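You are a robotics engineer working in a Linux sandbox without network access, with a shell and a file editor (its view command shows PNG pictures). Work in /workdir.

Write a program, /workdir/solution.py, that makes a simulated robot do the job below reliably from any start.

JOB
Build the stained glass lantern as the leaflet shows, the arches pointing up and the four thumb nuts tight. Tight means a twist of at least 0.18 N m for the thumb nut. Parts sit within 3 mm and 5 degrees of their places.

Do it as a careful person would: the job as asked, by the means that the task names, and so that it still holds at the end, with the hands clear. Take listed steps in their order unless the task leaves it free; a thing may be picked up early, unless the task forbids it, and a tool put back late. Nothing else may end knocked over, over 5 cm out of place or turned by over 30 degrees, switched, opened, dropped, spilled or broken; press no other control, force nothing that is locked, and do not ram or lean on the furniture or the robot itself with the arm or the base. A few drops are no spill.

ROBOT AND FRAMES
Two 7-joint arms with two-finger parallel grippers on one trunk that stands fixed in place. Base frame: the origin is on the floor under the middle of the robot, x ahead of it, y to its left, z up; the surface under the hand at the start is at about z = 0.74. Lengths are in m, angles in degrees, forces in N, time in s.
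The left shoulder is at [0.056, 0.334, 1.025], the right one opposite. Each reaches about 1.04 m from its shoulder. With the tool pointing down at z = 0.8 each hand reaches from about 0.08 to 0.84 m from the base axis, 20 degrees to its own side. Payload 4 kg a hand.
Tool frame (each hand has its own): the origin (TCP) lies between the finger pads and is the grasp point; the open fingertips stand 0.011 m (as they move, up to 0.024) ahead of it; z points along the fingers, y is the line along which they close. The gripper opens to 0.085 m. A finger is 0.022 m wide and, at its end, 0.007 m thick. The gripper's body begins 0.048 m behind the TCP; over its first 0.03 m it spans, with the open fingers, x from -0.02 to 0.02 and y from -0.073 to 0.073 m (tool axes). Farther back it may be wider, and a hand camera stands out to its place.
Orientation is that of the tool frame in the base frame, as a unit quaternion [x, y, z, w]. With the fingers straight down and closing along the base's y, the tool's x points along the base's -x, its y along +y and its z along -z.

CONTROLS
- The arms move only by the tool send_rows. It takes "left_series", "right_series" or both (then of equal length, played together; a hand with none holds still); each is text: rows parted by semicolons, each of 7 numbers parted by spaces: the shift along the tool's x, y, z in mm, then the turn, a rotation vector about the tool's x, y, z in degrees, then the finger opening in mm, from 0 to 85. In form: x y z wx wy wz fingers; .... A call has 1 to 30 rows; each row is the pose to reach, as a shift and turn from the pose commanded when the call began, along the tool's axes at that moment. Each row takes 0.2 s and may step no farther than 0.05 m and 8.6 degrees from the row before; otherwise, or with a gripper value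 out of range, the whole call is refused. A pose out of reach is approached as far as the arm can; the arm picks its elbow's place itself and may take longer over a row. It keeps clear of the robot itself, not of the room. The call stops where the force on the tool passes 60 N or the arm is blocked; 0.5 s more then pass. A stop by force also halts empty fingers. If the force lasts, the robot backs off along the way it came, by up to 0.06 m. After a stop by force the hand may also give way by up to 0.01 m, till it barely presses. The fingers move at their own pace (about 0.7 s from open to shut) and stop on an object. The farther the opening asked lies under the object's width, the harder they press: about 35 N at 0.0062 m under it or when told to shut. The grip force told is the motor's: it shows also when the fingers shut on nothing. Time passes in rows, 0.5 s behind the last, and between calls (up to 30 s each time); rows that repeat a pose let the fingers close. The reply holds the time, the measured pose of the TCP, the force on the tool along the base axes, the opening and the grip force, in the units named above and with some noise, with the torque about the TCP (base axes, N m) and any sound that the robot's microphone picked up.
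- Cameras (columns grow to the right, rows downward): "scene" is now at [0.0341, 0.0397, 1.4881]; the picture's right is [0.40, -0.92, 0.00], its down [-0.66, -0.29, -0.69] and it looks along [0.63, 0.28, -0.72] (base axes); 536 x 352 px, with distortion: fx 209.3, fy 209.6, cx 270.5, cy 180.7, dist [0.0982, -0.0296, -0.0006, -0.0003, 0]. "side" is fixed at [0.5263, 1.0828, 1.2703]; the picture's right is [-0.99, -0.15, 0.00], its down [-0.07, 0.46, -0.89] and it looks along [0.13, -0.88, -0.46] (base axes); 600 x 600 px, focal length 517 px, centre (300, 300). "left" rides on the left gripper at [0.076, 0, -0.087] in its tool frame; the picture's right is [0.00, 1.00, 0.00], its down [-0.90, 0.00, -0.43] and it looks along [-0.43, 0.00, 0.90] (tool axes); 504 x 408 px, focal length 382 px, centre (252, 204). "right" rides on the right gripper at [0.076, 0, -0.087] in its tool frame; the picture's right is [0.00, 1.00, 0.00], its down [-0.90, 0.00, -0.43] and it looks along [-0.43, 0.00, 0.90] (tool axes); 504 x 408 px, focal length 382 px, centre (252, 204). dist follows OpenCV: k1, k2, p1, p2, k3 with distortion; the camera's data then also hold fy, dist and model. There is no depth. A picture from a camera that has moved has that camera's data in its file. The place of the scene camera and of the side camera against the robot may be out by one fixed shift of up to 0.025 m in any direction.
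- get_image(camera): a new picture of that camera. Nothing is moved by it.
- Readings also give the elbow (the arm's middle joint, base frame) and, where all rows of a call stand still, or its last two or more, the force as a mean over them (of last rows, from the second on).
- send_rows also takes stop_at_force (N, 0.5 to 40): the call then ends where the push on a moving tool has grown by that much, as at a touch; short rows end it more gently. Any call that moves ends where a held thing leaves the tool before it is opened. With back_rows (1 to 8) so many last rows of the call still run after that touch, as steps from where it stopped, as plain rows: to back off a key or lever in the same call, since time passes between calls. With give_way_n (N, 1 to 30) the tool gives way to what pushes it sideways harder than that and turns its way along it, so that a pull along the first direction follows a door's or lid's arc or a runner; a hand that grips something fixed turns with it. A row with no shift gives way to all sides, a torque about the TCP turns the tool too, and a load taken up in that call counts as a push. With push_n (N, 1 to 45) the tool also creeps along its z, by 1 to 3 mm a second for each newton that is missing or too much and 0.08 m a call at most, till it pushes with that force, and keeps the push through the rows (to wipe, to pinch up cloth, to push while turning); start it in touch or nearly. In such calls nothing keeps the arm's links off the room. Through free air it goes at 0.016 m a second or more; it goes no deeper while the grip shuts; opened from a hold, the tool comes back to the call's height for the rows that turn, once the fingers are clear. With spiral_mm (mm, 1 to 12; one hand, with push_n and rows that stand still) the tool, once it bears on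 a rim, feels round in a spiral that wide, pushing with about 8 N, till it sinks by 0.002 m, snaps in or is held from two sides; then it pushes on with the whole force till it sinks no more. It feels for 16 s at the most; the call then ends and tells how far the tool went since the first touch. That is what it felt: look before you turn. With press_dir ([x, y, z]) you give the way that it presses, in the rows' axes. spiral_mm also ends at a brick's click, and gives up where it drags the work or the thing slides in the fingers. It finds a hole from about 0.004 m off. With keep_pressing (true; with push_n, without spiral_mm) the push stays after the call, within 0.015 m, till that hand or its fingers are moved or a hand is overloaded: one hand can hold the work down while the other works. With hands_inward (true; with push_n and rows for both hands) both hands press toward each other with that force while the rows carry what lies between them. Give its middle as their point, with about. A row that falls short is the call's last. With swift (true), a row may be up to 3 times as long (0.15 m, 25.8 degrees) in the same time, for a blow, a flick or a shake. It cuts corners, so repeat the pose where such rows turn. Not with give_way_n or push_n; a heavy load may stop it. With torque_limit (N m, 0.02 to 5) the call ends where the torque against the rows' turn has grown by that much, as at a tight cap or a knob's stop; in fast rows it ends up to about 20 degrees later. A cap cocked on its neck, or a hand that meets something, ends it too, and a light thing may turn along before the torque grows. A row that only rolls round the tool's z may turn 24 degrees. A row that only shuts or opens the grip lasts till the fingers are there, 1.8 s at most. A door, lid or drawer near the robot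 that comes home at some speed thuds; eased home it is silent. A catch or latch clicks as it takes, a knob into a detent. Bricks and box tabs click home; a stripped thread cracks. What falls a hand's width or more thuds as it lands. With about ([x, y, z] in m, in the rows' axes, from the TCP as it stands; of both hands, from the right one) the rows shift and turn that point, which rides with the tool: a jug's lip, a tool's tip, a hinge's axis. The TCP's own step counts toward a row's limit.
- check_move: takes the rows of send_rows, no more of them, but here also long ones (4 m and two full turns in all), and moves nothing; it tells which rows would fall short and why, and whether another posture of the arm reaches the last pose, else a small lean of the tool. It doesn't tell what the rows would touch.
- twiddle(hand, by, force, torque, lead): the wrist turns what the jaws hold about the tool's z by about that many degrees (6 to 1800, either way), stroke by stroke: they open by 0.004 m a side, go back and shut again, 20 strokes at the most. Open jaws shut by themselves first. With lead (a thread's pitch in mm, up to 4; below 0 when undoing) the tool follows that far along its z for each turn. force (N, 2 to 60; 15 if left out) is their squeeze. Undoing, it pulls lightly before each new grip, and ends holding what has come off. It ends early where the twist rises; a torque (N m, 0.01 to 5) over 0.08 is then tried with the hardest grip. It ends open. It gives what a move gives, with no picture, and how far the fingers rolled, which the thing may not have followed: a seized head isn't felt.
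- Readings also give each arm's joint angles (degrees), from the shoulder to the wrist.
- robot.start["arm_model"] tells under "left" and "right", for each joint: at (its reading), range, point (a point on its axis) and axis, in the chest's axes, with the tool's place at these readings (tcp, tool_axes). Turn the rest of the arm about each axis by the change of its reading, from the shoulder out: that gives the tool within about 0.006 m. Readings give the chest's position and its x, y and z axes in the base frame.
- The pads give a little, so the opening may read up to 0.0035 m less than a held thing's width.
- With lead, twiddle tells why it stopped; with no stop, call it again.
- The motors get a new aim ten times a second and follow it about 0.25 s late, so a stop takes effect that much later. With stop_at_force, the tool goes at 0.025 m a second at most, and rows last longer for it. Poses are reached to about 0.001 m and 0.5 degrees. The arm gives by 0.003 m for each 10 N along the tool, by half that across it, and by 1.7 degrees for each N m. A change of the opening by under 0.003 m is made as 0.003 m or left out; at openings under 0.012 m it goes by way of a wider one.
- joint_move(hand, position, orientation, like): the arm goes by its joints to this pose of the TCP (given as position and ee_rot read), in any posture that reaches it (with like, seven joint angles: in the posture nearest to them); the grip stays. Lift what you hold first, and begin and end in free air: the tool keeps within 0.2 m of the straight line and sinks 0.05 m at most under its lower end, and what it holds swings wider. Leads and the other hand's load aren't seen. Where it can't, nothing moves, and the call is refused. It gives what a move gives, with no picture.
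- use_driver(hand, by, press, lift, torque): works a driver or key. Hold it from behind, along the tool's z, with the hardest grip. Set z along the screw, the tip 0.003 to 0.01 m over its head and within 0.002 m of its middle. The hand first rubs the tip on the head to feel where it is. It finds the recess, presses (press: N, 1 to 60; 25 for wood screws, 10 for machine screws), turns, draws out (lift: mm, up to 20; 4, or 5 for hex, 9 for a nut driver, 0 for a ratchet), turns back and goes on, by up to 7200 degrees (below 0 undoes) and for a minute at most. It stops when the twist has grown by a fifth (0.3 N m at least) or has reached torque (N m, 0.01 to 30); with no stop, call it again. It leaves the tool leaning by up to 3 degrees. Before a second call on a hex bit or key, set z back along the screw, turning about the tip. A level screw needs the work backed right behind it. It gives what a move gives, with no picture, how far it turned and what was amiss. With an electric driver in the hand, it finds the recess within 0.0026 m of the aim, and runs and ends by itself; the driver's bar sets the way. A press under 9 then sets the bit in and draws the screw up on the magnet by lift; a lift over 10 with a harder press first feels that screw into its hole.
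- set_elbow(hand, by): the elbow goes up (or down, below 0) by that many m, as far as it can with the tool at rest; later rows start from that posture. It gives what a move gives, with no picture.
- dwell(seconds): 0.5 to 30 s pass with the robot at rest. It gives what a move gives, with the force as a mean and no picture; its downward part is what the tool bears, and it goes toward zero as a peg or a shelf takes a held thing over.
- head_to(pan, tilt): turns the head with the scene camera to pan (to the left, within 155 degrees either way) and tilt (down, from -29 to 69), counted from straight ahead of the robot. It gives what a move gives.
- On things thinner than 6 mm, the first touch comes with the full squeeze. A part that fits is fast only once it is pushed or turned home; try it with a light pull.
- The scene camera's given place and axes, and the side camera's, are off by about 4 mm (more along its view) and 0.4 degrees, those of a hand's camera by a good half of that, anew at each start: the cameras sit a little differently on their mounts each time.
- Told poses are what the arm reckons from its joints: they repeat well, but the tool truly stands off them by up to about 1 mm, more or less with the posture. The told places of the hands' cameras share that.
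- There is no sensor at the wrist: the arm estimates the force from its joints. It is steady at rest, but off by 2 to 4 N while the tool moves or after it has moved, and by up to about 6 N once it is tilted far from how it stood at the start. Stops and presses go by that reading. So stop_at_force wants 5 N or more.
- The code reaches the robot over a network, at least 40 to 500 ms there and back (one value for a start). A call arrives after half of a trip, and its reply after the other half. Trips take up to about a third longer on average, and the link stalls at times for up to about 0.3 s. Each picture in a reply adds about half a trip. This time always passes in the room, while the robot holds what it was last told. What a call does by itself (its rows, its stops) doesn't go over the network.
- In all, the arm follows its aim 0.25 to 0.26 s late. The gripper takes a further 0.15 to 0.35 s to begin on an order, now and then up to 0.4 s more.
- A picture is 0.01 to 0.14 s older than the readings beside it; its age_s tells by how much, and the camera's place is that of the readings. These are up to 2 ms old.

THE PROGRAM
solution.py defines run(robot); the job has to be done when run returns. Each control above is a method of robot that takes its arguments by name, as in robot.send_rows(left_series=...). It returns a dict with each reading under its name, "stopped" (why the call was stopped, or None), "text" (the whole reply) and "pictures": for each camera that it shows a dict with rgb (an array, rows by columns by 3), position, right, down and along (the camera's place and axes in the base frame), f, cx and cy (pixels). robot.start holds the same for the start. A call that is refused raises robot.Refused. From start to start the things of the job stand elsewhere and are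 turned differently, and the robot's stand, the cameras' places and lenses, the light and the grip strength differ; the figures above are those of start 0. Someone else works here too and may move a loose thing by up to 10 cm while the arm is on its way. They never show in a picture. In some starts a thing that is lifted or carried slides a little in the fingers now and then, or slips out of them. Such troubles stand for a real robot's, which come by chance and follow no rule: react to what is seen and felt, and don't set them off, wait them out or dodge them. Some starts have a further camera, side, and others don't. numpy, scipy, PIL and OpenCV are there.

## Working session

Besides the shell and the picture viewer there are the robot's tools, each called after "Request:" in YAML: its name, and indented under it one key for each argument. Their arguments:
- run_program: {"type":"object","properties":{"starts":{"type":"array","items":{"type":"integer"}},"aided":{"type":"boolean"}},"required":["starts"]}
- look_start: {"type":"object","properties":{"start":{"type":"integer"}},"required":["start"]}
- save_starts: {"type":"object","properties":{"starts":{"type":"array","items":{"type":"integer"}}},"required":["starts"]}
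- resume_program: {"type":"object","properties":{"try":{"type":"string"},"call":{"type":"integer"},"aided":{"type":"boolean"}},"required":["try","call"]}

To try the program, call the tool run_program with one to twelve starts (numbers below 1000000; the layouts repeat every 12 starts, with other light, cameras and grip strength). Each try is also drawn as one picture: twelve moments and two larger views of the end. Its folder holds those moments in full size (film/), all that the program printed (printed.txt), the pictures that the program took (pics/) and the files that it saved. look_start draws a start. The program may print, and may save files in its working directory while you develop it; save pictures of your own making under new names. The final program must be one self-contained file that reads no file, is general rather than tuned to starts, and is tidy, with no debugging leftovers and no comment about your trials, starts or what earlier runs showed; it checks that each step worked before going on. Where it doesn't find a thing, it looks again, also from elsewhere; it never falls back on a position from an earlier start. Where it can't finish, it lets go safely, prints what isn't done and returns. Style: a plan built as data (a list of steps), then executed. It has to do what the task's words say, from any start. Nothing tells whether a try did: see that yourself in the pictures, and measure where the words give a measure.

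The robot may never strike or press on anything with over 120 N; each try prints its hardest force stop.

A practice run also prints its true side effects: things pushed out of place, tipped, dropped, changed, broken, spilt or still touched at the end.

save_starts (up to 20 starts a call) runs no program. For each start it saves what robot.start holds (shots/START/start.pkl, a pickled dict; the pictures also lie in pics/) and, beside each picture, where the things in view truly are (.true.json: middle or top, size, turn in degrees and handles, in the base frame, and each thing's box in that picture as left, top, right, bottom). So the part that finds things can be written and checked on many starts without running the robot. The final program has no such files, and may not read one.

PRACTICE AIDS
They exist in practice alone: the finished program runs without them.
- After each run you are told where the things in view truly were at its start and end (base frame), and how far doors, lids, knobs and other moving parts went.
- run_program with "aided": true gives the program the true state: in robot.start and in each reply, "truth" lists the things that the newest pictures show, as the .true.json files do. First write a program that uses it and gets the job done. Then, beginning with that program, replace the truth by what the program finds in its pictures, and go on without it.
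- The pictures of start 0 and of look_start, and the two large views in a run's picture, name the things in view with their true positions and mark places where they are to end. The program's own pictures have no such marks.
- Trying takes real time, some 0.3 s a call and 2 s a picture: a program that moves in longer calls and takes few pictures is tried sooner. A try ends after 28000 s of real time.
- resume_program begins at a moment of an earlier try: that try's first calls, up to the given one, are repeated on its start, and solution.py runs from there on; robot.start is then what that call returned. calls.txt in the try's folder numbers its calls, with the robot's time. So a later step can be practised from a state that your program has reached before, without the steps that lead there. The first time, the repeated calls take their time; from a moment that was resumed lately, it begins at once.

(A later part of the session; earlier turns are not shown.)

```bash
cd /workdir && ls runs | tail -15 && ls runs/021_start77 && grep -n "mount green" runs/021_start77/log.txt | head -3 && awk '/mount green/{f=1} f' runs/021_start77/log.txt | cut -c1-230 | head -130
```

```text
018_start62
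019_start62
020_start61
021_start72
021_start73
021_start74
021_start75
021_start76
021_start77
021_start78
021_start79
021_start80
021_start81
021_start82
021_start83
calls.txt
film
film.png
log.txt
pics
printed.txt
shots.pkl
solution.py
states.pkl
122:* mount green pane | call 179 v 65 t 374.6
149:* mount green pane | call 200 v 70 t 432.5
169:* mount green pane | call 212 v 73 t 451.9
* mount green pane | call 179 v 65 t 374.6
   fit v65 pane rack 0.88 n 899 d [-0.04 -0.   -0.08  0.    0.   -0.07] at [691.33 319.44 739.87  -0.    -0.    83.3 ]
   fit v65 green pane 0.90 n 198 d [ 0.18  0.09 -0.02  0.02 -0.07  0.18] at [768.97 310.44 745.93   0.02  -0.07  83.49]
   fit v66 pane rack 0.85 n 661 d [-0.26  0.17 -0.17 -0.    0.   -0.08] at [691.07 319.61 739.79  -0.    -0.    83.22]
   fit v66 green pane 0.95 n 198 d [-0.03 -0.17 -0.   -0.16  0.02 -0.03] at [768.67 310.33 745.93  -0.14  -0.05  83.38]
   take ('left', 'tilt 2 roll 85 bend 80 spare 27 gap 4.1', array([-0.5,  0.7,  0.8]), array([ -8.8,  71.3, -48.2,  32.6,  45.4,  83.7, -98.4]), 'call', 186)
   fit v67 green pane 0.93 n 189 d [ 0.11  0.07  0.96 -0.05 -0.07 -0.02] at [645.41 276.65 888.44  -0.2    0.08   6.75]
   see_load ('slide', array([-0.27, -0.15, -0.86, -0.05,  0.07,  0.02]))
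   fit v67 base 0.85 n 1904 d [-0.78 -0.16  0.08  0.    0.    0.11] at [658.36 171.34 739.83   0.     0.     7.02]
   fit v68 base 0.84 n 1563 d [ 0.55 -0.18 -0.02  0.    0.   -0.06] at [658.91 171.16 739.98   0.     0.     6.97]
   fit v68 post 1.00 n 40 d [-0.02  0.26  0.    0.01  0.    1.59] at [607.61 211.53 752.98   0.01   0.     8.55]
   fit v68 post 0.91 n 260 d [-0.46 -0.12 -0.11  0.01  0.03  0.29] at [698.48 222.24 752.87   0.     0.03   7.26]
   fit v69 base 0.90 n 1557 d [ 0.06  0.08  0.13  0.    0.   -0.05] at [658.97 171.24 740.13   0.     0.     6.92]
   fit v69 post 0.95 n 39 d [-0.02  0.2   0.    0.01  0.    1.19] at [607.71 211.58 753.13   0.01   0.     8.11]
   fit v69 post 0.88 n 253 d [-0.55 -0.01 -0.08 -0.    0.03 -0.58] at [698.49 222.37 753.05  -0.     0.03   6.34]
   align (array([-0.44,  0.07,  0.34, -0.13, -0.4 , -0.17]), 'spare 81', array([-0.7, -0.5, -0.7]), 'call', 194)
   lower ('11.0 went 5.40', 'F', array([-0.8, -0.9, -0.1]), 'stopped in row 11 (left hand): the force on the tool changed by as much as was asked; the ')
   ~~ {'the left tool went since the first touch': [-0.0007, -0.0018, -0.0008]} call 196
   feel_for_hole ('went 0.90', 'F', array([-1.5,  0.3,  6.6]), None, " [0.142, -0.341, 1.437]\nleft joints allow a turn about the tool's z of: [230.0, -150.0]\nthe left tool went since the first touch: [-0.0007, -0.0018, -0.0008]\
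   >> send_rows stopped in row 4 (left hand): the force on the tool changed by as much as was asked; the commanded pose now lies on the row's line, as far along as the tool got | t 427.3 call 197 [(array([653., 214., 952.]), 4.1),
   lower ('103.0 went 1.10', 'F', array([-1.1, -0.3,  0.2]), 'stopped in row 4 (left hand): the force on the tool changed by as much as was asked; the c')
   >> send_rows stopped in row 5 (left hand): the force on the tool changed by as much as was asked; the commanded pose now lies on the row's line, as far along as the tool got | t 429.1 call 198 [(array([653., 214., 952.]), 4.1),
   lower ('101.9 went 0.10', 'F', array([-2.3,  0.7,  1.4]), 'stopped in row 5 (left hand): the force on the tool changed by as much as was asked; the c')
   >> send_rows stopped in row 6 (left hand): the force on the tool changed by as much as was asked; the commanded pose now lies on the row's line, as far along as the tool got | t 431.0 call 199 [(array([652., 214., 951.]), 4.1),
   lower ('101.8 went 0.80', 'F', array([-2.9,  0. ,  2.2]), 'stopped in row 6 (left hand): the force on the tool changed by as much as was asked; the c')
!! TROUBLE in mount : the green pane does not go in | call 200 v 70
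* free_hands | call 200 v 70 t 432.5
* mount green pane | call 200 v 70 t 432.5
   fit v70 green pane 0.87 n 191 d [ 0.19 -0.    1.24  0.01  2.08  0.01] at [650.54 277.4  888.77   0.4   -2.48   6.73]
   see_load ('slide', array([ 3.3 , -0.14, -2.06, -0.04, -2.02,  0.  ]))
   fit v70 base 0.85 n 1903 d [-0.29 -0.26 -0.44  0.    0.   -0.08] at [658.68 170.98 739.69   0.     0.     6.84]
   fit v71 base 0.88 n 1575 d [ 0.05  0.45 -0.02  0.    0.    0.06] at [658.73 171.43 739.98   0.     0.     6.9 ]
   fit v71 post 0.80 n 50 d [-0.1  -0.01  0.05 -0.01 -0.   -0.46] at [607.45 211.54 753.03  -0.01  -0.     6.44]
   fit v71 post 0.89 n 257 d [-0.39 -0.1  -0.11 -0.    0.03  0.29] at [698.44 222.47 752.87  -0.     0.03   7.19]
   fit v72 base 0.90 n 1558 d [ 0.23 -0.07  0.03  0.    0.   -0.02] at [658.96 171.36 740.03   0.     0.     6.88]
   fit v72 post 0.71 n 41 d [-0.   -0.06  0.   -0.01 -0.   -0.32] at [607.79 211.44 753.03  -0.01  -0.     6.56]
   fit v72 post 0.88 n 255 d [-0.39 -0.09 -0.1   0.01  0.03  0.21] at [698.69 222.43 752.93   0.01   0.03   7.09]
   align (array([-0.23,  0.22,  0.17,  0.03, -0.19, -0.09]), 'spare 69', array([-1.8,  0. ,  0.3]), 'call', 207)
   lower ('11.0 went 7.30', 'F', array([-1.7, -0.1,  4.8]), '')
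   >> send_rows stopped in row 4 (left hand): the force on the tool changed by as much as was asked; the commanded pose now lies on the row's line, as far along as the tool got | t 446.6 call 209 [(array([653., 216., 952.]), 4.1),
   lower ('101.9 went 2.00', 'F', array([-1.8,  0.2,  0.6]), 'stopped in row 4 (left hand): the force on the tool changed by as much as was asked; the c')
   >> send_rows stopped in row 5 (left hand): the force on the tool changed by as much as was asked; the commanded pose now lies on the row's line, as far along as the tool got | t 448.4 call 210 [(array([653., 216., 952.]), 4.1),
   lower ('99.9 went 0.20', 'F', array([-1.7,  0.2,  0.6]), 'stopped in row 5 (left hand): the force on the tool changed by as much as was asked; the c')
   >> send_rows stopped in row 6 (left hand): the force on the tool changed by as much as was asked; the commanded pose now lies on the row's line, as far along as the tool got | t 450.4 call 211 [(array([652., 217., 951.]), 4.1),
   lower ('99.7 went 0.60', 'F', array([-2.9, -0.7,  1. ]), 'stopped in row 6 (left hand): the force on the tool changed by as much as was asked; the c')
!! TROUBLE in mount : the green pane does not go in | call 212 v 73
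* free_hands | call 212 v 73 t 451.9
* mount green pane | call 212 v 73 t 451.9
   fit v73 green pane 0.87 n 193 d [ 0.1   0.01  0.66  0.01  1.45 -0.02] at [649.01 277.47 889.09   0.05  -1.42   6.8 ]
   see_load ('slide', array([ 5.82, -0.13, -2.6 , -0.03, -3.47,  0.03]))
   fit v73 base 0.88 n 1891 d [ 0.18  0.24 -0.06  0.    0.   -0.05] at [659.14 171.6  739.97   0.     0.     6.84]
   fit v74 base 0.89 n 1575 d [-0.32 -0.27 -0.01  0.    0.    0.05] at [658.82 171.33 739.99   0.     0.     6.89]
   fit v74 post 0.77 n 54 d [-0.08  0.02  0.05 -0.01 -0.   -0.34] at [607.56 211.47 753.04  -0.01  -0.     6.55]
   fit v74 post 0.89 n 261 d [-0.36 -0.1  -0.12 -0.    0.03  0.37] at [698.58 222.37 752.87  -0.01   0.03   7.26]
   fit v75 base 0.87 n 1569 d [ 0.3  -0.12  0.25  0.    0.   -0.02] at [659.12 171.21 740.25   0.     0.     6.86]
   fit v75 post 0.77 n 52 d [-0.09 -0.    0.04 -0.   -0.   -0.55] at [607.87 211.37 753.28  -0.    -0.     6.31]
   fit v75 post 0.85 n 251 d [-0.33 -0.09 -0.1  -0.    0.02  0.26] at [698.93 222.24 753.15  -0.01   0.02   7.13]
   fit v76 base 0.89 n 1569 d [-0.2   0.05 -0.02  0.    0.   -0.02] at [658.92 171.26 739.98   0.     0.     6.85]
   fit v76 post 0.78 n 49 d [-0.11 -0.    0.07 -0.01 -0.   -0.52] at [607.66 211.42 753.06  -0.01  -0.     6.33]
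   fit v76 post 0.88 n 256 d [-0.36 -0.13 -0.11  0.    0.02  0.55] at [698.72 222.25 752.87  -0.     0.02   7.39]
   align (array([-0.2 ,  0.33,  0.12, -0.24,  0.12, -0.13]), 'spare 61', array([-1.2,  0.4,  0.1]), 'call', 221)
   lower ('11.0 went 9.30', 'F', array([-1.7,  0.1,  3.5]), '')
   >> send_rows stopped in row 4 (left hand): the force on the tool changed by as much as was asked; the commanded pose now lies on the row's line, as far along as the tool got | t 468.4 call 223 [(array([654., 217., 952.]), 4.1),
   lower ('99.8 went 0.70', 'F', array([-1.1, -0.4,  2.2]), 'stopped in row 4 (left hand): the force on the tool changed by as much as was asked; the c')
   >> send_rows stopped in row 5 (left hand): the force on the tool changed by as much as was asked; the commanded pose now lies on the row's line, as far along as the tool got | t 470.1 call 224 [(array([654., 217., 951.]), 4.1),
   lower ('99.1 went 0.70', 'F', array([-1.7, -0.9,  0.7]), 'stopped in row 5 (left hand): the force on the tool changed by as much as was asked; the c')
   >> send_rows stopped in row 6 (left hand): the force on the tool changed by as much as was asked; the commanded pose now lies on the row's line, as far along as the tool got | t 472.1 call 225 [(array([652., 217., 950.]), 4.1),
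   lower ('98.4 went 0.90', 'F', array([-2.2,  1.4,  2.9]), 'stopped in row 6 (left hand): the force on the tool changed by as much as was asked; the c')
!! TROUBLE in mount : the green pane does not go in | call 226 v 77
* free_hands | call 226 v 77 t 473.7
* mount green pane | call 226 v 77 t 473.7
   fit v77 green pane 0.84 n 192 d [-0.11  0.05  0.1   0.03  1.3  -0.01] at [648.24 277.06 889.76   0.23  -1.43   7.18]
   best v77 green pane 0.85 d [-0.18  0.02 -0.25 -0.    1.41 -0.02]
   see_load ('slide', array([ 7.88, -0.13, -2.55, -0.  , -4.77,  0.04]))
   fit v77 base 0.87 n 1885 d [ 0.   -0.2  -0.17  0.    0.   -0.02] at [658.93 171.07 739.81   0.     0.     6.83]
   fit v78 base 0.87 n 1576 d [0.04 0.32 0.24 0.   0.   0.01] at [658.97 171.38 740.24   0.     0.     6.84]
   fit v78 post 0.78 n 55 d [-0.11 -0.05  0.08 -0.01 -0.   -0.7 ] at [607.72 211.5  753.31  -0.01  -0.     6.14]
   fit v78 post 0.82 n 257 d [-0.28 -0.15 -0.11  0.01  0.02  0.69] at [698.86 222.36 753.13   0.01   0.02   7.52]
   fit v79 base 0.88 n 1569 d [ 0.01 -0.15  0.08  0.    0.   -0.  ] at [658.98 171.23 740.08   0.     0.     6.84]
   fit v79 post 0.82 n 55 d [-0.09 -0.    0.05 -0.   -0.   -0.39] at [607.74 211.41 753.13  -0.    -0.     6.45]
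   fit v79 post 0.85 n 253 d [-0.33 -0.09 -0.13 -0.01  0.03  0.33] at [698.81 222.23 752.95  -0.01   0.03   7.17]
   align (array([-0.31, -0.08,  0.33,  0.09, -0.06, -0.1 ]), 'spare 55', array([-0.5, -0.3,  1.3]), 'call', 233)
   lower ('11.0 went 10.10', 'F', array([-0.6,  0.1,  2.8]), '')
   >> send_rows stopped in row 4 (left hand): the force on the tool changed by as much as was asked; the commanded pose now lies on the row's line, as far along as the tool got | t 489.4 call 235 [(array([654., 216., 951.]), 4.1),
   lower ('99.2 went 0.50', 'F', array([-0.5,  0.3,  1.7]), 'stopped in row 4 (left hand): the force on the tool changed by as much as was asked; the c')
   >> send_rows stopped in row 5 (left hand): the force on the tool changed by as much as was asked; the commanded pose now lies on the row's line, as far along as the tool got | t 491.2 call 236 [(array([654., 216., 951.]), 4.1),
   lower ('98.7 went 0.30', 'F', array([-2. ,  1.3,  2.8]), 'stopped in row 5 (left hand): the force on the tool changed by as much as was asked; the c')
   >> send_rows stopped in row 6 (left hand): the force on the tool changed by as much as was asked; the commanded pose now lies on the row's line, as far along as the tool got | t 493.1 call 237 [(array([653., 215., 950.]), 4.1),
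   lower ('98.4 went 0.70', 'F', array([-1.3, -0.2,  1.2]), 'stopped in row 6 (left hand): the force on the tool changed by as much as was asked; the c')
!! TROUBLE in mount : the green pane does not go in | call 238 v 80
* free_hands | call 238 v 80 t 494.6
* mount green pane | call 238 v 80 t 494.6
   fit v80 green pane 0.84 n 191 d [-0.16 -0.02 -0.24  0.04  1.07  0.01] at [647.7  276.21 889.64  -0.2   -1.33   6.82]
   best v80 green pane 0.84 d [-0.22 -0.03 -0.26  0.06  1.12  0.06]
   see_load ('slide', array([ 9.48, -0.05, -2.16,  0.04, -5.84,  0.02]))
   fit v80 base 0.89 n 1891 d [ 0.08  0.11 -0.23  0.    0.   -0.04] at [659.06 171.34 739.85   0.     0.     6.8 ]
   fit v81 base 0.90 n 1533 d [-0.03  0.09  0.08  0.    0.    0.03] at [659.04 171.43 740.08   0.     0.     6.83]
   fit v81 post 0.82 n 103 d [-0.19 -0.08  0.07 -0.01  0.   -1.18] at [607.71 211.5  753.16  -0.01   0.     5.65]
   fit v81 post 0.85 n 256 d [-0.21 -0.1  -0.1  -0.01  0.02  0.14] at [699.   222.44 752.99  -0.01   0.02   6.97]
   fit v82 base 0.88 n 1555 d [ 0.11 -0.02  0.12  0.    0.   -0.02] at [659.15 171.41 740.12   0.     0.     6.81]
   fit v82 post 0.90 n 97 d [-0.16 -0.19  0.05 -0.01  0.   -1.02] at [607.89 211.4  753.17  -0.01  -0.     5.79]
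   fit v82 post 0.81 n 254 d [-0.31 -0.1  -0.11 -0.    0.02  0.24] at [699.04 222.39 753.01  -0.01   0.02   7.05]
   align (array([-0.15, -0.53,  0.15, -0.2 , -0.16,  0.1 ]), 'spare 51', array([-1.3, -0.5,  0.1]), 'call', 245)
   lower ('11.0 went 10.30', 'F', array([-1.1, -0.3,  1.7]), '')
   >> send_rows stopped in row 4 (left hand): the force on the tool changed by as much as was asked; the commanded pose now lies on the row's line, as far along as the tool got | t 510.3 call 247 [(array([654., 217., 951.]), 4.1),
   lower ('98.9 went 0.40', 'F', array([-0.1, -0.4,  1.6]), 'stopped in row 4 (left hand): the force on the tool changed by as much as was asked; the c')
   >> send_rows stopped in row 5 (left hand): the force on the tool changed by as much as was asked; the commanded pose now lies on the row's line, as far along as the tool got | t 512.0 call 248 [(array([654., 217., 950.]), 4.1),
   lower ('98.5 went 0.50', 'F', array([-1.7, -0.6,  1.2]), 'stopped in row 5 (left hand): the force on the tool changed by as much as was asked; the c')
   >> send_rows stopped in row 6 (left hand): the force on the tool changed by as much as was asked; the commanded pose now lies on the row's line, as far along as the tool got | t 514.0 call 249 [(array([653., 216., 950.]), 4.1),
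   lower ('98.0 went 0.70', 'F', array([-2.3, -1. ,  1.9]), 'stopped in row 6 (left hand): the force on the tool changed by as much as was asked; the c')
!! TROUBLE in mount : the green pane does not go in | call 250 v 83
* free_hands | call 250 v 83 t 515.5
* mount green pane | call 250 v 83 t 515.5
   fit v83 green pane 0.83 n 190 d [-0.18  0.08 -0.17 -0.    1.06 -0.04] at [646.79 277.07 889.52  -0.11  -0.79   7.24]
   best v83 green pane 0.85 d [-0.21  0.14 -0.13 -0.08  1.08 -0.24]
   see_load ('slide', array([11.04, -0.13, -1.82,  0.03, -6.9 ,  0.07]))
   fit v83 base 0.87 n 1732 d [-0.13  0.02 -0.    0.    0.   -0.04] at [659.03 171.43 740.11   0.     0.     6.78]
   fit v84 base 0.88 n 1460 d [ 0.03 -0.02  0.14  0.    0.    0.02] at [659.06 171.41 740.14   0.     0.     6.79]
   fit v84 post 0.81 n 59 d [-0.14 -0.02  0.1  -0.01 -0.   -0.7 ] at [607.81 211.59 753.24  -0.01  -0.     6.09]
   fit v84 post 0.75 n 258 d [-0.2  -0.14 -0.13  0.01  0.02  0.5 ] at [699.07 222.37 753.01   0.     0.02   7.3 ]
   fit v85 base 0.90 n 1498 d [ 0.15  0.07 -0.16  0.    0.    0.07] at [659.21 171.47 739.84   0.     0.     6.86]
   fit v85 post 0.81 n 100 d [-0.14 -0.15  0.05 -0.01  0.   -1.01] at [607.92 211.46 752.9   -0.01  -0.     5.85]
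   fit v85 post 0.84 n 256 d [-0.14 -0.13 -0.12 -0.    0.02  0.46] at [699.22 222.49 752.72  -0.01   0.02   7.32]
   fit v86 base 0.88 n 1501 d [-0.37 -0.27  0.02  0.    0.   -0.  ] at [658.84 171.2  740.02   0.     0.     6.86]
   fit v86 post 0.85 n 103 d [-0.18 -0.16  0.09 -0.01  0.   -1.23] at [607.51 211.17 753.11  -0.01  -0.     5.63]
   fit v86 post 0.86 n 256 d [-0.19 -0.11 -0.12 -0.    0.02  0.32] at [698.8  222.23 752.9   -0.     0.02   7.18]
   fit v87 base 0.87 n 1455 d [ 0.28  0.11  0.25  0.    0.   -0.06] at [659.12 171.31 740.25   0.     0.     6.8 ]
   fit v87 post 0.85 n 55 d [-0.14 -0.04  0.1  -0.01 -0.   -0.78] at [607.86 211.47 753.35  -0.01  -0.     6.02]
   fit v87 post 0.79 n 256 d [-0.2  -0.14 -0.11  0.01  0.02  0.64] at [699.12 222.29 753.14   0.01   0.02   7.44]
   fit v88 base 0.88 n 1497 d [-0.34  0.1   0.13  0.    0.    0.  ] at [658.78 171.42 740.13   0.     0.     6.8 ]
```

```bash
cd /workdir && cat dev/ov.py
```

```text
# python3 dev/ov.py RUN v1 v2 ... : overlays of the fits made in these views
exec(open('/workdir/dev/lib.py').read())
KINDS={k.name:k for k in list(globals().values()) if isinstance(k,Kind)}
def shots(run):
    S=pickle.load(open(sorted(glob.glob(f'/workdir/runs/{run}*/shots.pkl'),key=len)[0],'rb'))
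    return S
def getview(s):
    if s['pic']['rgb'].ndim<3: s['pic']['rgb']=cv2.imdecode(s['pic']['rgb'],1)
    a=FakeArm(s['h']); a.mount_error=s['mount']; a.calibrated=s['cal']
    T=[Thing(KINDS[k],p,n) for k,n,p,l in s['things']]
    a.load=next((t for t,x in zip(T,s['things']) if x[3]),None)
    return views_of([s],{s['h']:a})[0],T
def fitted(s):
    v,T=getview(s); out=[]
    for name,pcs in s['fits']:
        for k,p in pcs:
            t=min([t for t in T if t.kind.name==k],key=lambda t:norm(t.place-p[:3,3]),default=None)
            if t is None: t=Thing(KINDS[k],p); T.append(t)
            t.pose=p
            if t not in out: out.append(t)
    if v.load: v.load_solids=v.load.solids(1)
    return v,T,out
if __name__=='__main__':
    import argparse
    a=argparse.ArgumentParser();a.add_argument('run');a.add_argument('i',nargs='*',type=int);a.add_argument('-c',type=int,default=3);a.add_argument('-s',type=float,default=1.2);a.add_argument('-n',action='store_true');a.add_argument('--crop',type=int,nargs=4)
    a=a.parse_args();S=shots(a.run);ims=[]
    for i in a.i:
        v,T,out=fitted(S[i])
        im=overlay(v,out,T,a.s,False) if out and not a.n else cv2.resize((255*(v.rgb[:,:,::-1]/255)**.8).astype(np.uint8),None,fx=a.s,fy=a.s,interpolation=cv2.INTER_CUBIC)
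        if a.crop: c=(np.array(a.crop)*a.s).astype(int); im=im[c[1]:c[3],c[0]:c[2]].copy()
        cv2.putText(im,str(i),(3,14),0,0.5,(0,255,255),1); ims.append(im)
    mont(ims,min(a.c,len(ims)),'/workdir/v/m.png')
```

```bash
cd /workdir && OMP_NUM_THREADS=1 python3 dev/ov.py 021_start77 69 76 82 88 -c 2 -s 1.7 -n && cp v/m.png v/m1.png && OMP_NUM_THREADS=1 python3 dev/ov.py 021_start77 69 76 82 88 -c 2 -s 1.7; cat runs/021_start77/printed.txt | cut -c1-300 | tail -50
```

```text
Trying to mount a green pane: the green pane does not go in.
Trying to mount a green pane: the green pane does not go in.
Trying to mount a green pane: the green pane does not go in.
Trying to mount a green pane: the green pane does not go in.
Trying to mount a green pane: the green pane does not go in.
Trying to mount a green pane: the green pane does not go in.
Trying to mount a green pane: the green pane does not go in.
Trying to mount a green pane: the green pane does not go in.
Not done: mount a green pane; mount a yellow pane; mount a red pane; mount a blue pane; mount a crown plate; mount a thumb nut; mount a thumb nut; mount a thumb nut; mount a thumb nut; mount a roof.
```

View /workdir/v/m1.png

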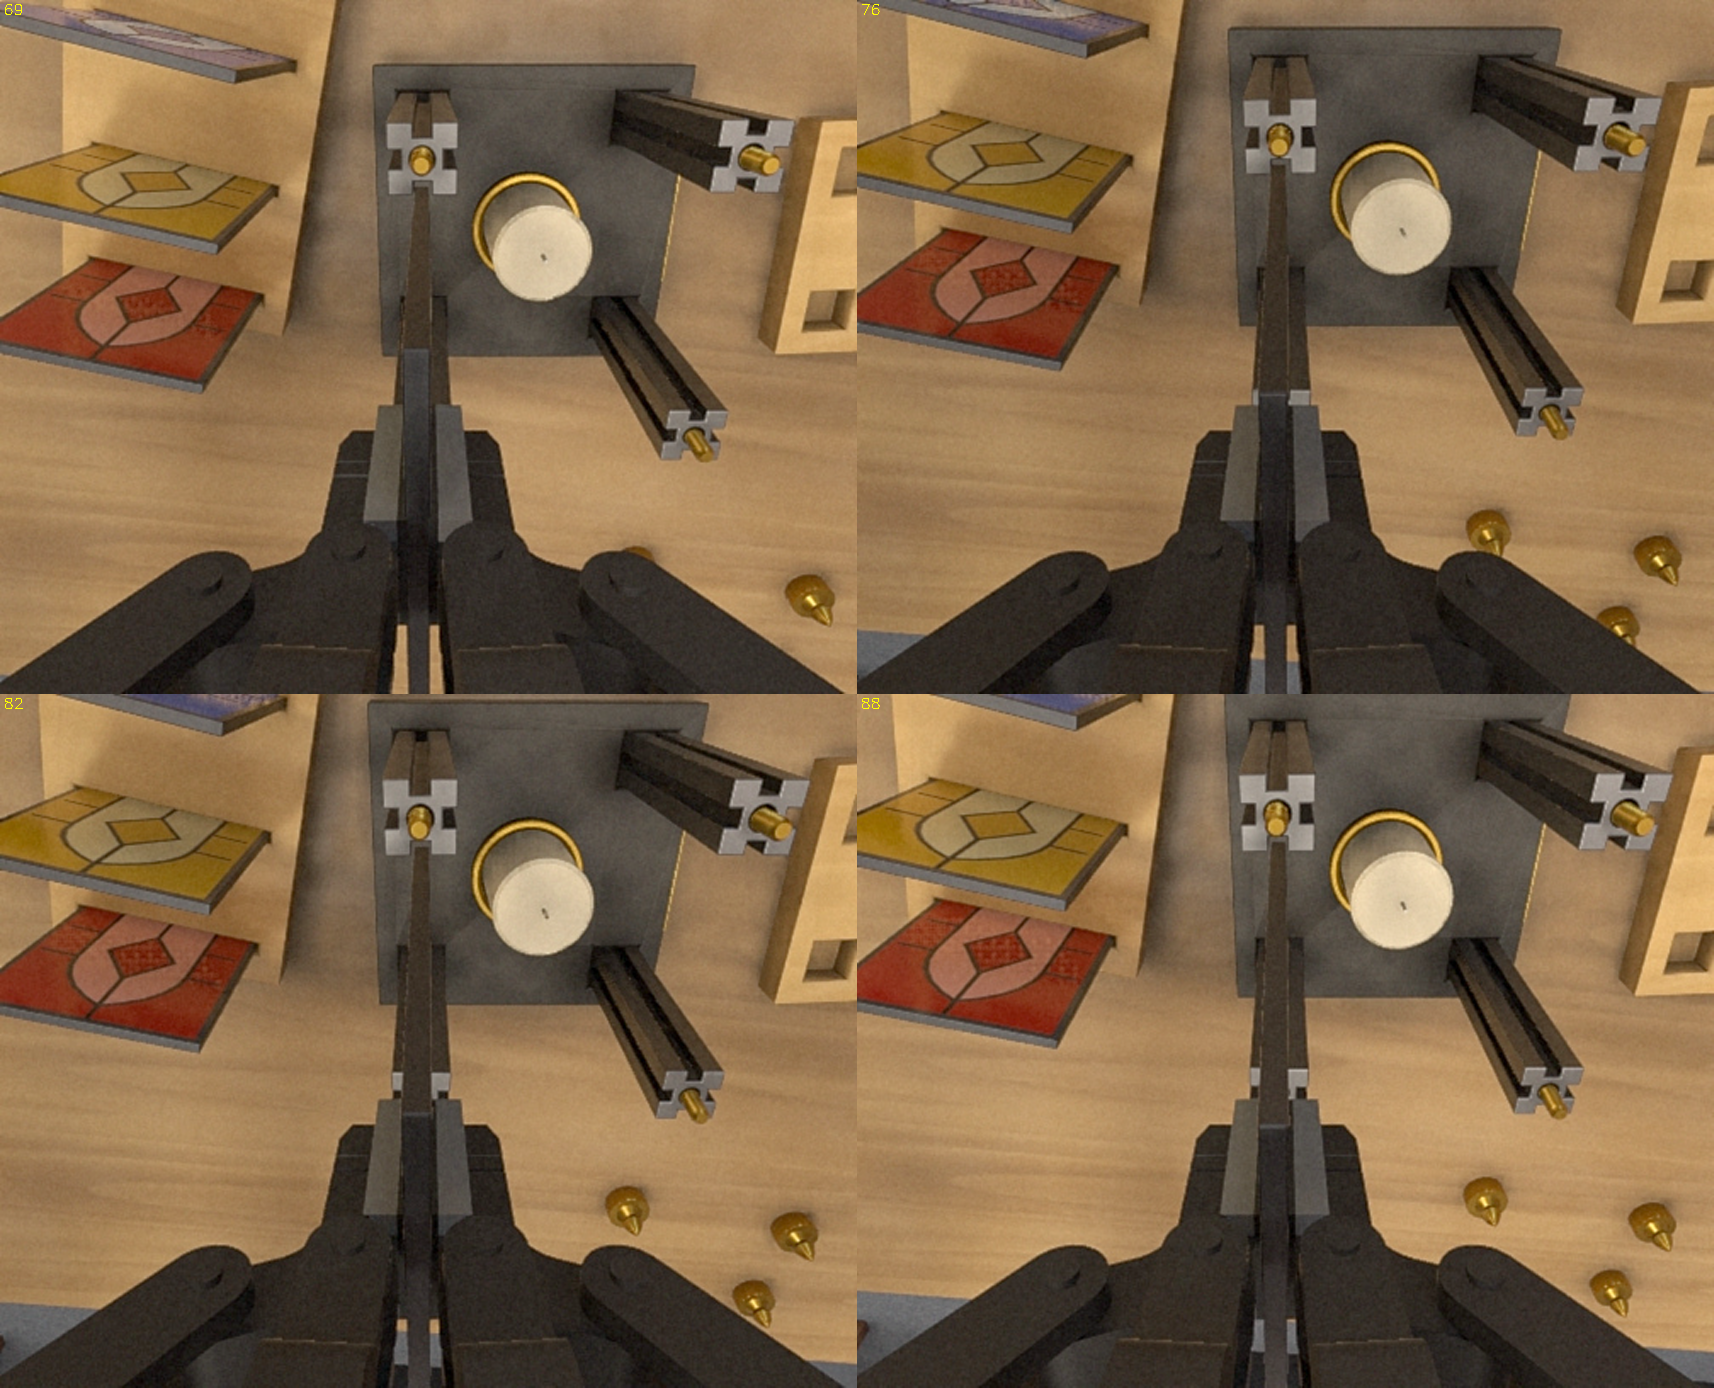

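View /workdir/v/m.png

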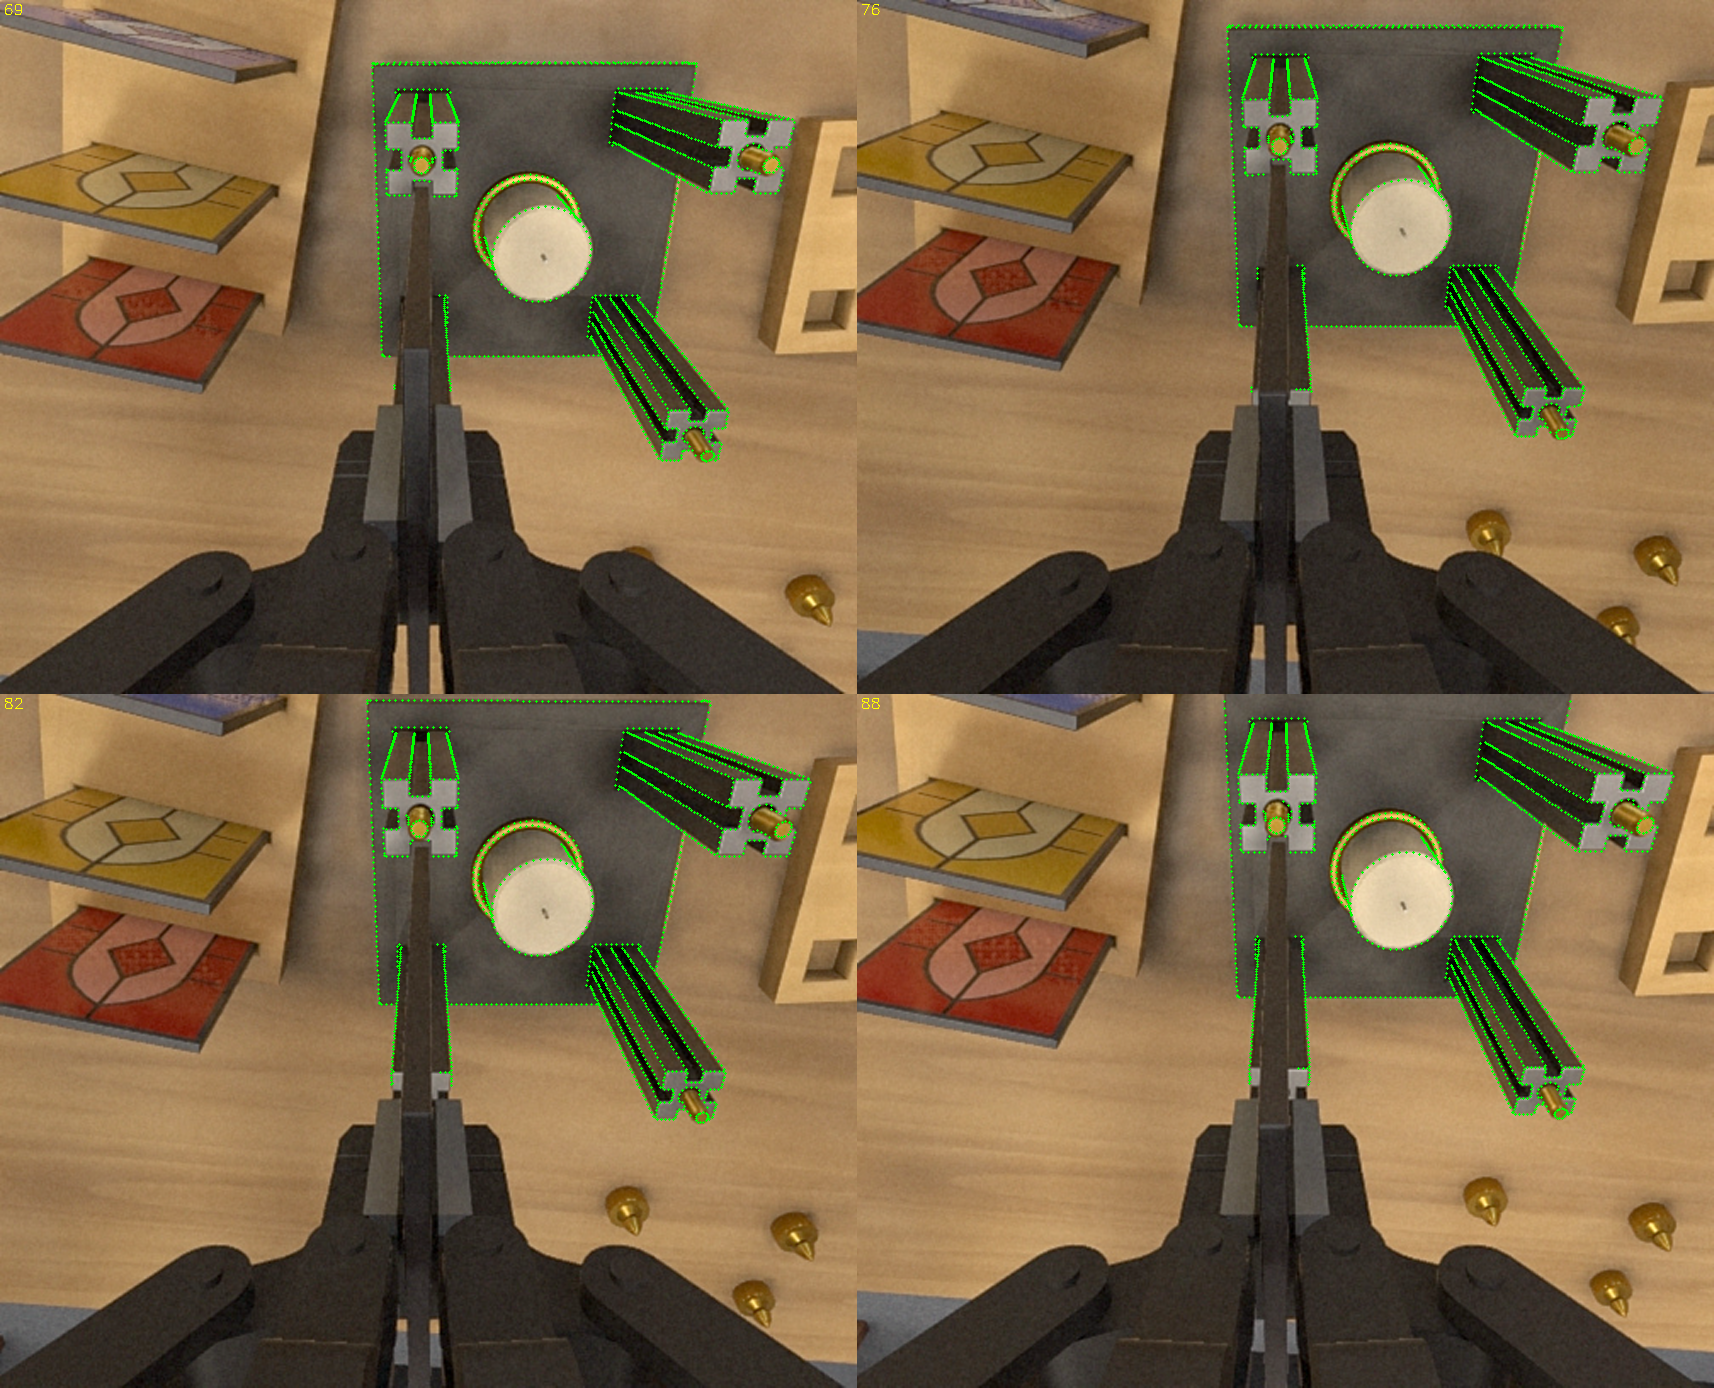

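```bash
cd /workdir && grep -c "does not go in" runs/0{16,17,18,19,20,21}*/log.txt 2>/dev/null | grep -v ":0"; for r in runs/021*; do echo $r; awk '/^\* mount/{p=($0~/pane/)} p&&/align|lower|feel/' $r/log.txt | sed 's/array//g' | cut -c1-110 | awk '/align/{printf "\n  %s",$0; next}{printf " | %s", substr($0,1,34)}' | sed 's/  */ /g' | head -7; echo; done
```

```text
runs/021_start77/log.txt:8
runs/021_start72

runs/021_start73

runs/021_start74

 align (([ 0.12, 0.19, -0.01, 0.14, 0.17, -0.15]), 'spare 145', ([-0.8, -0.1, -0.8]), 'call', 231) | lower ('11.0 went 10.70', 'F', | lower ('98.3 went 93.90', 'F', | lower ('4.4 went 0.10', 'F', ([ | lower ('4.3 went 0.00', 'F', ([
 align (([-0.29, 0.53, 0.22, -0.07, 0.03, -0.21]), 'spare 166', ([ 0.7, 0.2, -1.1]), 'call', 259) | lower ('11.0 went 11.80', 'F', | lower ('97.4 went 97.20', 'F', 
 align (([-0.01, 0.38, 0.15, 0.03, -0.05, 0.06]), 'spare 89', ([-1.9, 2.2, -1.1]), 'call', 282) | lower ('11.0 went 11.60', 'F', | lower ('97.5 went 97.00', 'F', 
 align (([ 0.12, -0.39, 0.09, 0.11, 0.07, -0.12]), 'spare 110', ([ 0.6, 0.7, -0.2]), 'call', 304) | lower ('11.0 went 11.50', 'F', | lower ('97.6 went 95.20', 'F', | lower ('2.4 went 0.00', 'F', ([ | lower ('2.4 went 0.00', 'F', ([
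runs/021_start75

 align (([ 0.27, -0.11, -0.05, -0. , -0.1 , -0.37]), 'spare 75', ([-0.5, -0.9, 0.6]), 'call', 290) | lower ('11.0 went 11.30', 'F', | lower ('97.7 went 97.50', 'F', 
 align (([-0.3 , -0.24, -0.49, 0.2 , -0.01, 0.17]), 'spare 80', ([-1. , -0.5, 1.4]), 'call', 311) | lower ('11.0 went 10.70', 'F', | lower ('97.8 went 96.80', 'F', 
 align (([ 0.12, 0.1 , -0.56, 0.07, -0.24, -0.05]), 'spare 133', ([ 0.4, -2.3, -0.1]), 'call', 336) | lower ('11.0 went 10.70', 'F', | lower ('97.7 went 93.80', 'F', | lower ('3.9 went 0.00', 'F', ([ | lower ('3.9 went 0.10', 'F', ([
 align (([-0.03, -0.4 , -0.37, 0.03, 0.08, 0.14]), 'spare 141', ([-0.9, -1.3, 0.2]), 'call', 363) | lower ('11.0 went 11.00', 'F', | lower ('97.6 went 97.60', 'F', 
runs/021_start76

 align (([ 0.06, 0.34, 0.35, -0.12, 0.04, 0.08]), 'spare 116', ([0.2, 0.3, 0.5]), 'call', 238) | lower ('11.0 went 11.20', 'F', | lower ('98.1 went 98.40', 'F', 
 align (([-0.11, -0.16, 0.03, 0.05, -0.1 , 0.11]), 'spare 179', ([0.1, 0.8, 0.1]), 'call', 259) | lower ('11.0 went 11.00', 'F', | lower ('98.0 went 98.10', 'F', 
 align (([-0.31, 0.37, 0.11, -0.18, 0.28, 0.02]), 'spare 120', ([ 0.2, 0.5, -0.1]), 'call', 286) | lower ('11.0 went 11.30', 'F', | lower ('97.8 went 97.20', 'F', 
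 align (([ 0.03, -0.04, 0.48, -0.16, 0.33, -0.54]), 'spare 177', ([-0.3, 1. , -0.2]), 'call', 309) | lower ('11.0 went 11.00', 'F', | lower ('98.5 went 97.50', 'F', 
runs/021_start77

 align (([-0.44, 0.07, 0.34, -0.13, -0.4 , -0.17]), 'spare 81', ([-0.7, -0.5, -0.7]), 'call', 194) | lower ('11.0 went 5.40', 'F', ( | feel_for_hole ('went 0.90', 'F' | lower ('103.0 went 1.10', 'F', | lower ('101.9 went 0.10', 'F', | lower ('101.8 went 0.80', 'F', 
 align (([-0.23, 0.22, 0.17, 0.03, -0.19, -0.09]), 'spare 69', ([-1.8, 0. , 0.3]), 'call', 207) | lower ('11.0 went 7.30', 'F', ( | lower ('101.9 went 2.00', 'F', | lower ('99.9 went 0.20', 'F', ( | lower ('99.7 went 0.60', 'F', (
 align (([-0.2 , 0.33, 0.12, -0.24, 0.12, -0.13]), 'spare 61', ([-1.2, 0.4, 0.1]), 'call', 221) | lower ('11.0 went 9.30', 'F', ( | lower ('99.8 went 0.70', 'F', ( | lower ('99.1 went 0.70', 'F', ( | lower ('98.4 went 0.90', 'F', (
 align (([-0.31, -0.08, 0.33, 0.09, -0.06, -0.1 ]), 'spare 55', ([-0.5, -0.3, 1.3]), 'call', 233) | lower ('11.0 went 10.10', 'F', | lower ('99.2 went 0.50', 'F', ( | lower ('98.7 went 0.30', 'F', ( | lower ('98.4 went 0.70', 'F', (
 align (([-0.15, -0.53, 0.15, -0.2 , -0.16, 0.1 ]), 'spare 51', ([-1.3, -0.5, 0.1]), 'call', 245) | lower ('11.0 went 10.30', 'F', | lower ('98.9 went 0.40', 'F', ( | lower ('98.5 went 0.50', 'F', ( | lower ('98.0 went 0.70', 'F', (
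 align (([ 0.09, -0.4 , -0.13, -0.09, -0.03, -0.01]), 'spare 45', ([-0.8, -1.1, -0.4]), 'call', 263) | lower ('11.0 went 10.40', 'F', | lower ('98.5 went 0.40', 'F', ( | lower ('98.1 went 0.70', 'F', ( | lower ('97.4 went 0.70', 'F', (

runs/021_start78

 align (([-0.06, -0.12, -0.2 , 0.44, -0.14, -0.11]), 'spare 46', ([-0.9, 0.1, 0. ]), 'call', 227) | lower ('11.0 went 10.70', 'F', | lower ('98.1 went 98.50', 'F', 
 align (([-0.06, 0.27, 0.45, 0.19, -0.23, 0.02]), 'spare 26', ([-1.4, 1.8, -1.6]), 'call', 248) | lower ('11.0 went 11.00', 'F', | lower ('98.4 went 94.60', 'F', | lower ('3.8 went 0.10', 'F', ([ | lower ('3.7 went 0.00', 'F', ([
 align (([-0.3 , -0.11, -0.24, 0.04, -0.03, 0.04]), 'spare 104', ([-1.4, 0.1, -0.9]), 'call', 275) | lower ('11.0 went 11.50', 'F', | lower ('97.3 went 96.80', 'F', 
 align (([ 0.28, 0.31, 0.52, 0.41, -0.17, -0.01]), 'spare 76', ([-1.8, -0.4, -0.6]), 'call', 296) | lower ('11.0 went 11.10', 'F', | lower ('98.4 went 98.20', 'F', 
runs/021_start79

 align (([-0.04, 0.04, -0.04, 0.22, 0.07, 0.02]), 'spare 31', ([ 0.3, 0.6, -2.1]), 'call', 203) | lower ('11.0 went 11.40', 'F', | lower ('97.6 went 96.30', 'F', 
 align (([-0.07, 0.05, -0.14, 0.07, -0.15, -0.05]), 'spare 85', ([ 0.8, 0.2, -0.8]), 'call', 224) | lower ('11.0 went 11.10', 'F', | lower ('97.8 went 97.00', 'F', 
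 align (([-0.11, -0.16, -0. , -0.07, 0.01, 0.05]), 'spare 55', ([ 0.4, 0.3, -0.8]), 'call', 245) | lower ('11.0 went 11.50', 'F', | lower ('97.5 went 96.70', 'F', 
 align (([-0.01, 0.08, 0.07, 0.01, 0.2 , -0.06]), 'spare 110', ([ 0.3, 2.7, -2.6]), 'call', 270) | lower ('11.0 went 10.80', 'F', | lower ('98.3 went 97.30', 'F', 
runs/021_start80

 align (([-0.52, 0.13, 0.25, 0.2 , -0.12, 0.19]), 'spare 100', ([0. , 0.9, 0.5]), 'call', 226) | lower ('11.0 went 11.50', 'F', | lower ('97.7 went 97.40', 'F', 
 align (([-0.14, -0.38, 0.53, 0.12, -0.04, 0.03]), 'spare 18', ([-2.9, 0.4, 1.6]), 'call', 247) | lower ('11.0 went 11.40', 'F', | lower ('98.1 went 98.70', 'F', 
 align (([-0.28, -0.62, -0.52, -0.12, -0.03, 0.09]), 'spare 101', ([-1.2, 1.4, 0.8]), 'call', 274) | lower ('11.0 went 10.70', 'F', | lower ('97.8 went 97.40', 'F', 
 align (([-0.12, 0.45, -0.01, 0.09, 0.07, 0.08]), 'spare 68', ([0.2, 2.5, 2.8]), 'call', 301) | lower ('11.0 went 11.30', 'F', | lower ('97.7 went 96.00', 'F', 
runs/021_start81

 align (([ 0.64, -0.35, 0.04, -0.03, -0.34, -0.17]), 'spare 41', ([-0.2, 2. , 1.3]), 'call', 186) | lower ('11.0 went 10.90', 'F', | lower ('98.1 went 97.30', 'F', 
 align (([-0.08, -0.45, -0.08, -0.07, -0.19, 0.07]), 'spare 99', ([0.5, 1.9, 0.4]), 'call', 209) | lower ('11.0 went 11.10', 'F', | lower ('97.8 went 97.70', 'F', 
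 align (([ 0.29, 0.09, -0.19, -0.12, -0.09, 0.24]), 'spare 60', ([ 2.5, -0.4, -0.8]), 'call', 234) | lower ('11.0 went 10.70', 'F', | lower ('98.1 went 97.10', 'F', 
 align (([-0.05, -0.17, -0.08, 0.14, 0.02, 0.17]), 'spare 118', ([ 1.6, 1. , -1.5]), 'call', 255) | lower ('11.0 went 11.10', 'F', | lower ('97.8 went 97.60', 'F', 
runs/021_start82

 align (([ 0.42, -0.34, -0.17, -0.23, 0.04, -0.03]), 'spare 167', ([ 0.3, 0.9, -0.4]), 'call', 180) | lower ('11.0 went 11.10', 'F', | lower ('97.7 went 96.70', 'F', 
 align (([ 0.4 , -0.36, 0.37, -0.11, -0.02, -0.68]), 'spare 108', ([1.2, 1.2, 1.6]), 'call', 203) | lower ('11.0 went 11.50', 'F', | lower ('97.9 went 97.50', 'F', 
 align (([ 0.23, 0.22, -0.26, -0.1 , 0.17, 0.24]), 'spare 152', ([0.3, 0.8, 0.5]), 'call', 230) | lower ('11.0 went 11.40', 'F', | lower ('97.3 went 96.10', 'F', 
 align (([-0.52, -0.35, -0.45, -0.16, -0.01, -0.03]), 'spare 95', ([-0.2, 0.7, 1.3]), 'call', 255) | lower ('11.0 went 11.20', 'F', | lower ('97.4 went 96.10', 'F', 
runs/021_start83

 align (([ 0.13, 0.17, 0.15, 0.29, 0.12, -0.01]), 'spare 29', ([-0.6, -1.1, 0.9]), 'call', 170) | lower ('11.0 went 11.10', 'F', | lower ('98.0 went 97.20', 'F', 
 align (([-0.02, -0.18, -0.3 , -0.02, -0.04, 0.23]), 'spare 86', ([-2.1, -2. , 1.7]), 'call', 195) | lower ('11.0 went 10.80', 'F', | lower ('97.9 went 97.30', 'F', 
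 align (([-0.14, 0.1 , 0.28, 0.09, 0.14, 0.22]), 'spare 39', ([ 1. , -1.5, 1.2]), 'call', 220) | lower ('11.0 went 11.00', 'F', | lower ('98.3 went 98.00', 'F', 
 align (([-0.28, 0.12, 0.39, -0.07, -0.1 , -0.19]), 'spare 99', ([ 0.6, -1.9, 2.2]), 'call', 243) | lower ('11.0 went 11.30', 'F', | lower ('98.1 went 96.60', 'F', 
```

```bash
cd /workdir && OMP_NUM_THREADS=1 python3 dev/ov.py 021_start77 69 72 76 79 82 88 -c 6 -s 4.5 -n --crop 215 50 280 275
```

```text
(no output)
```

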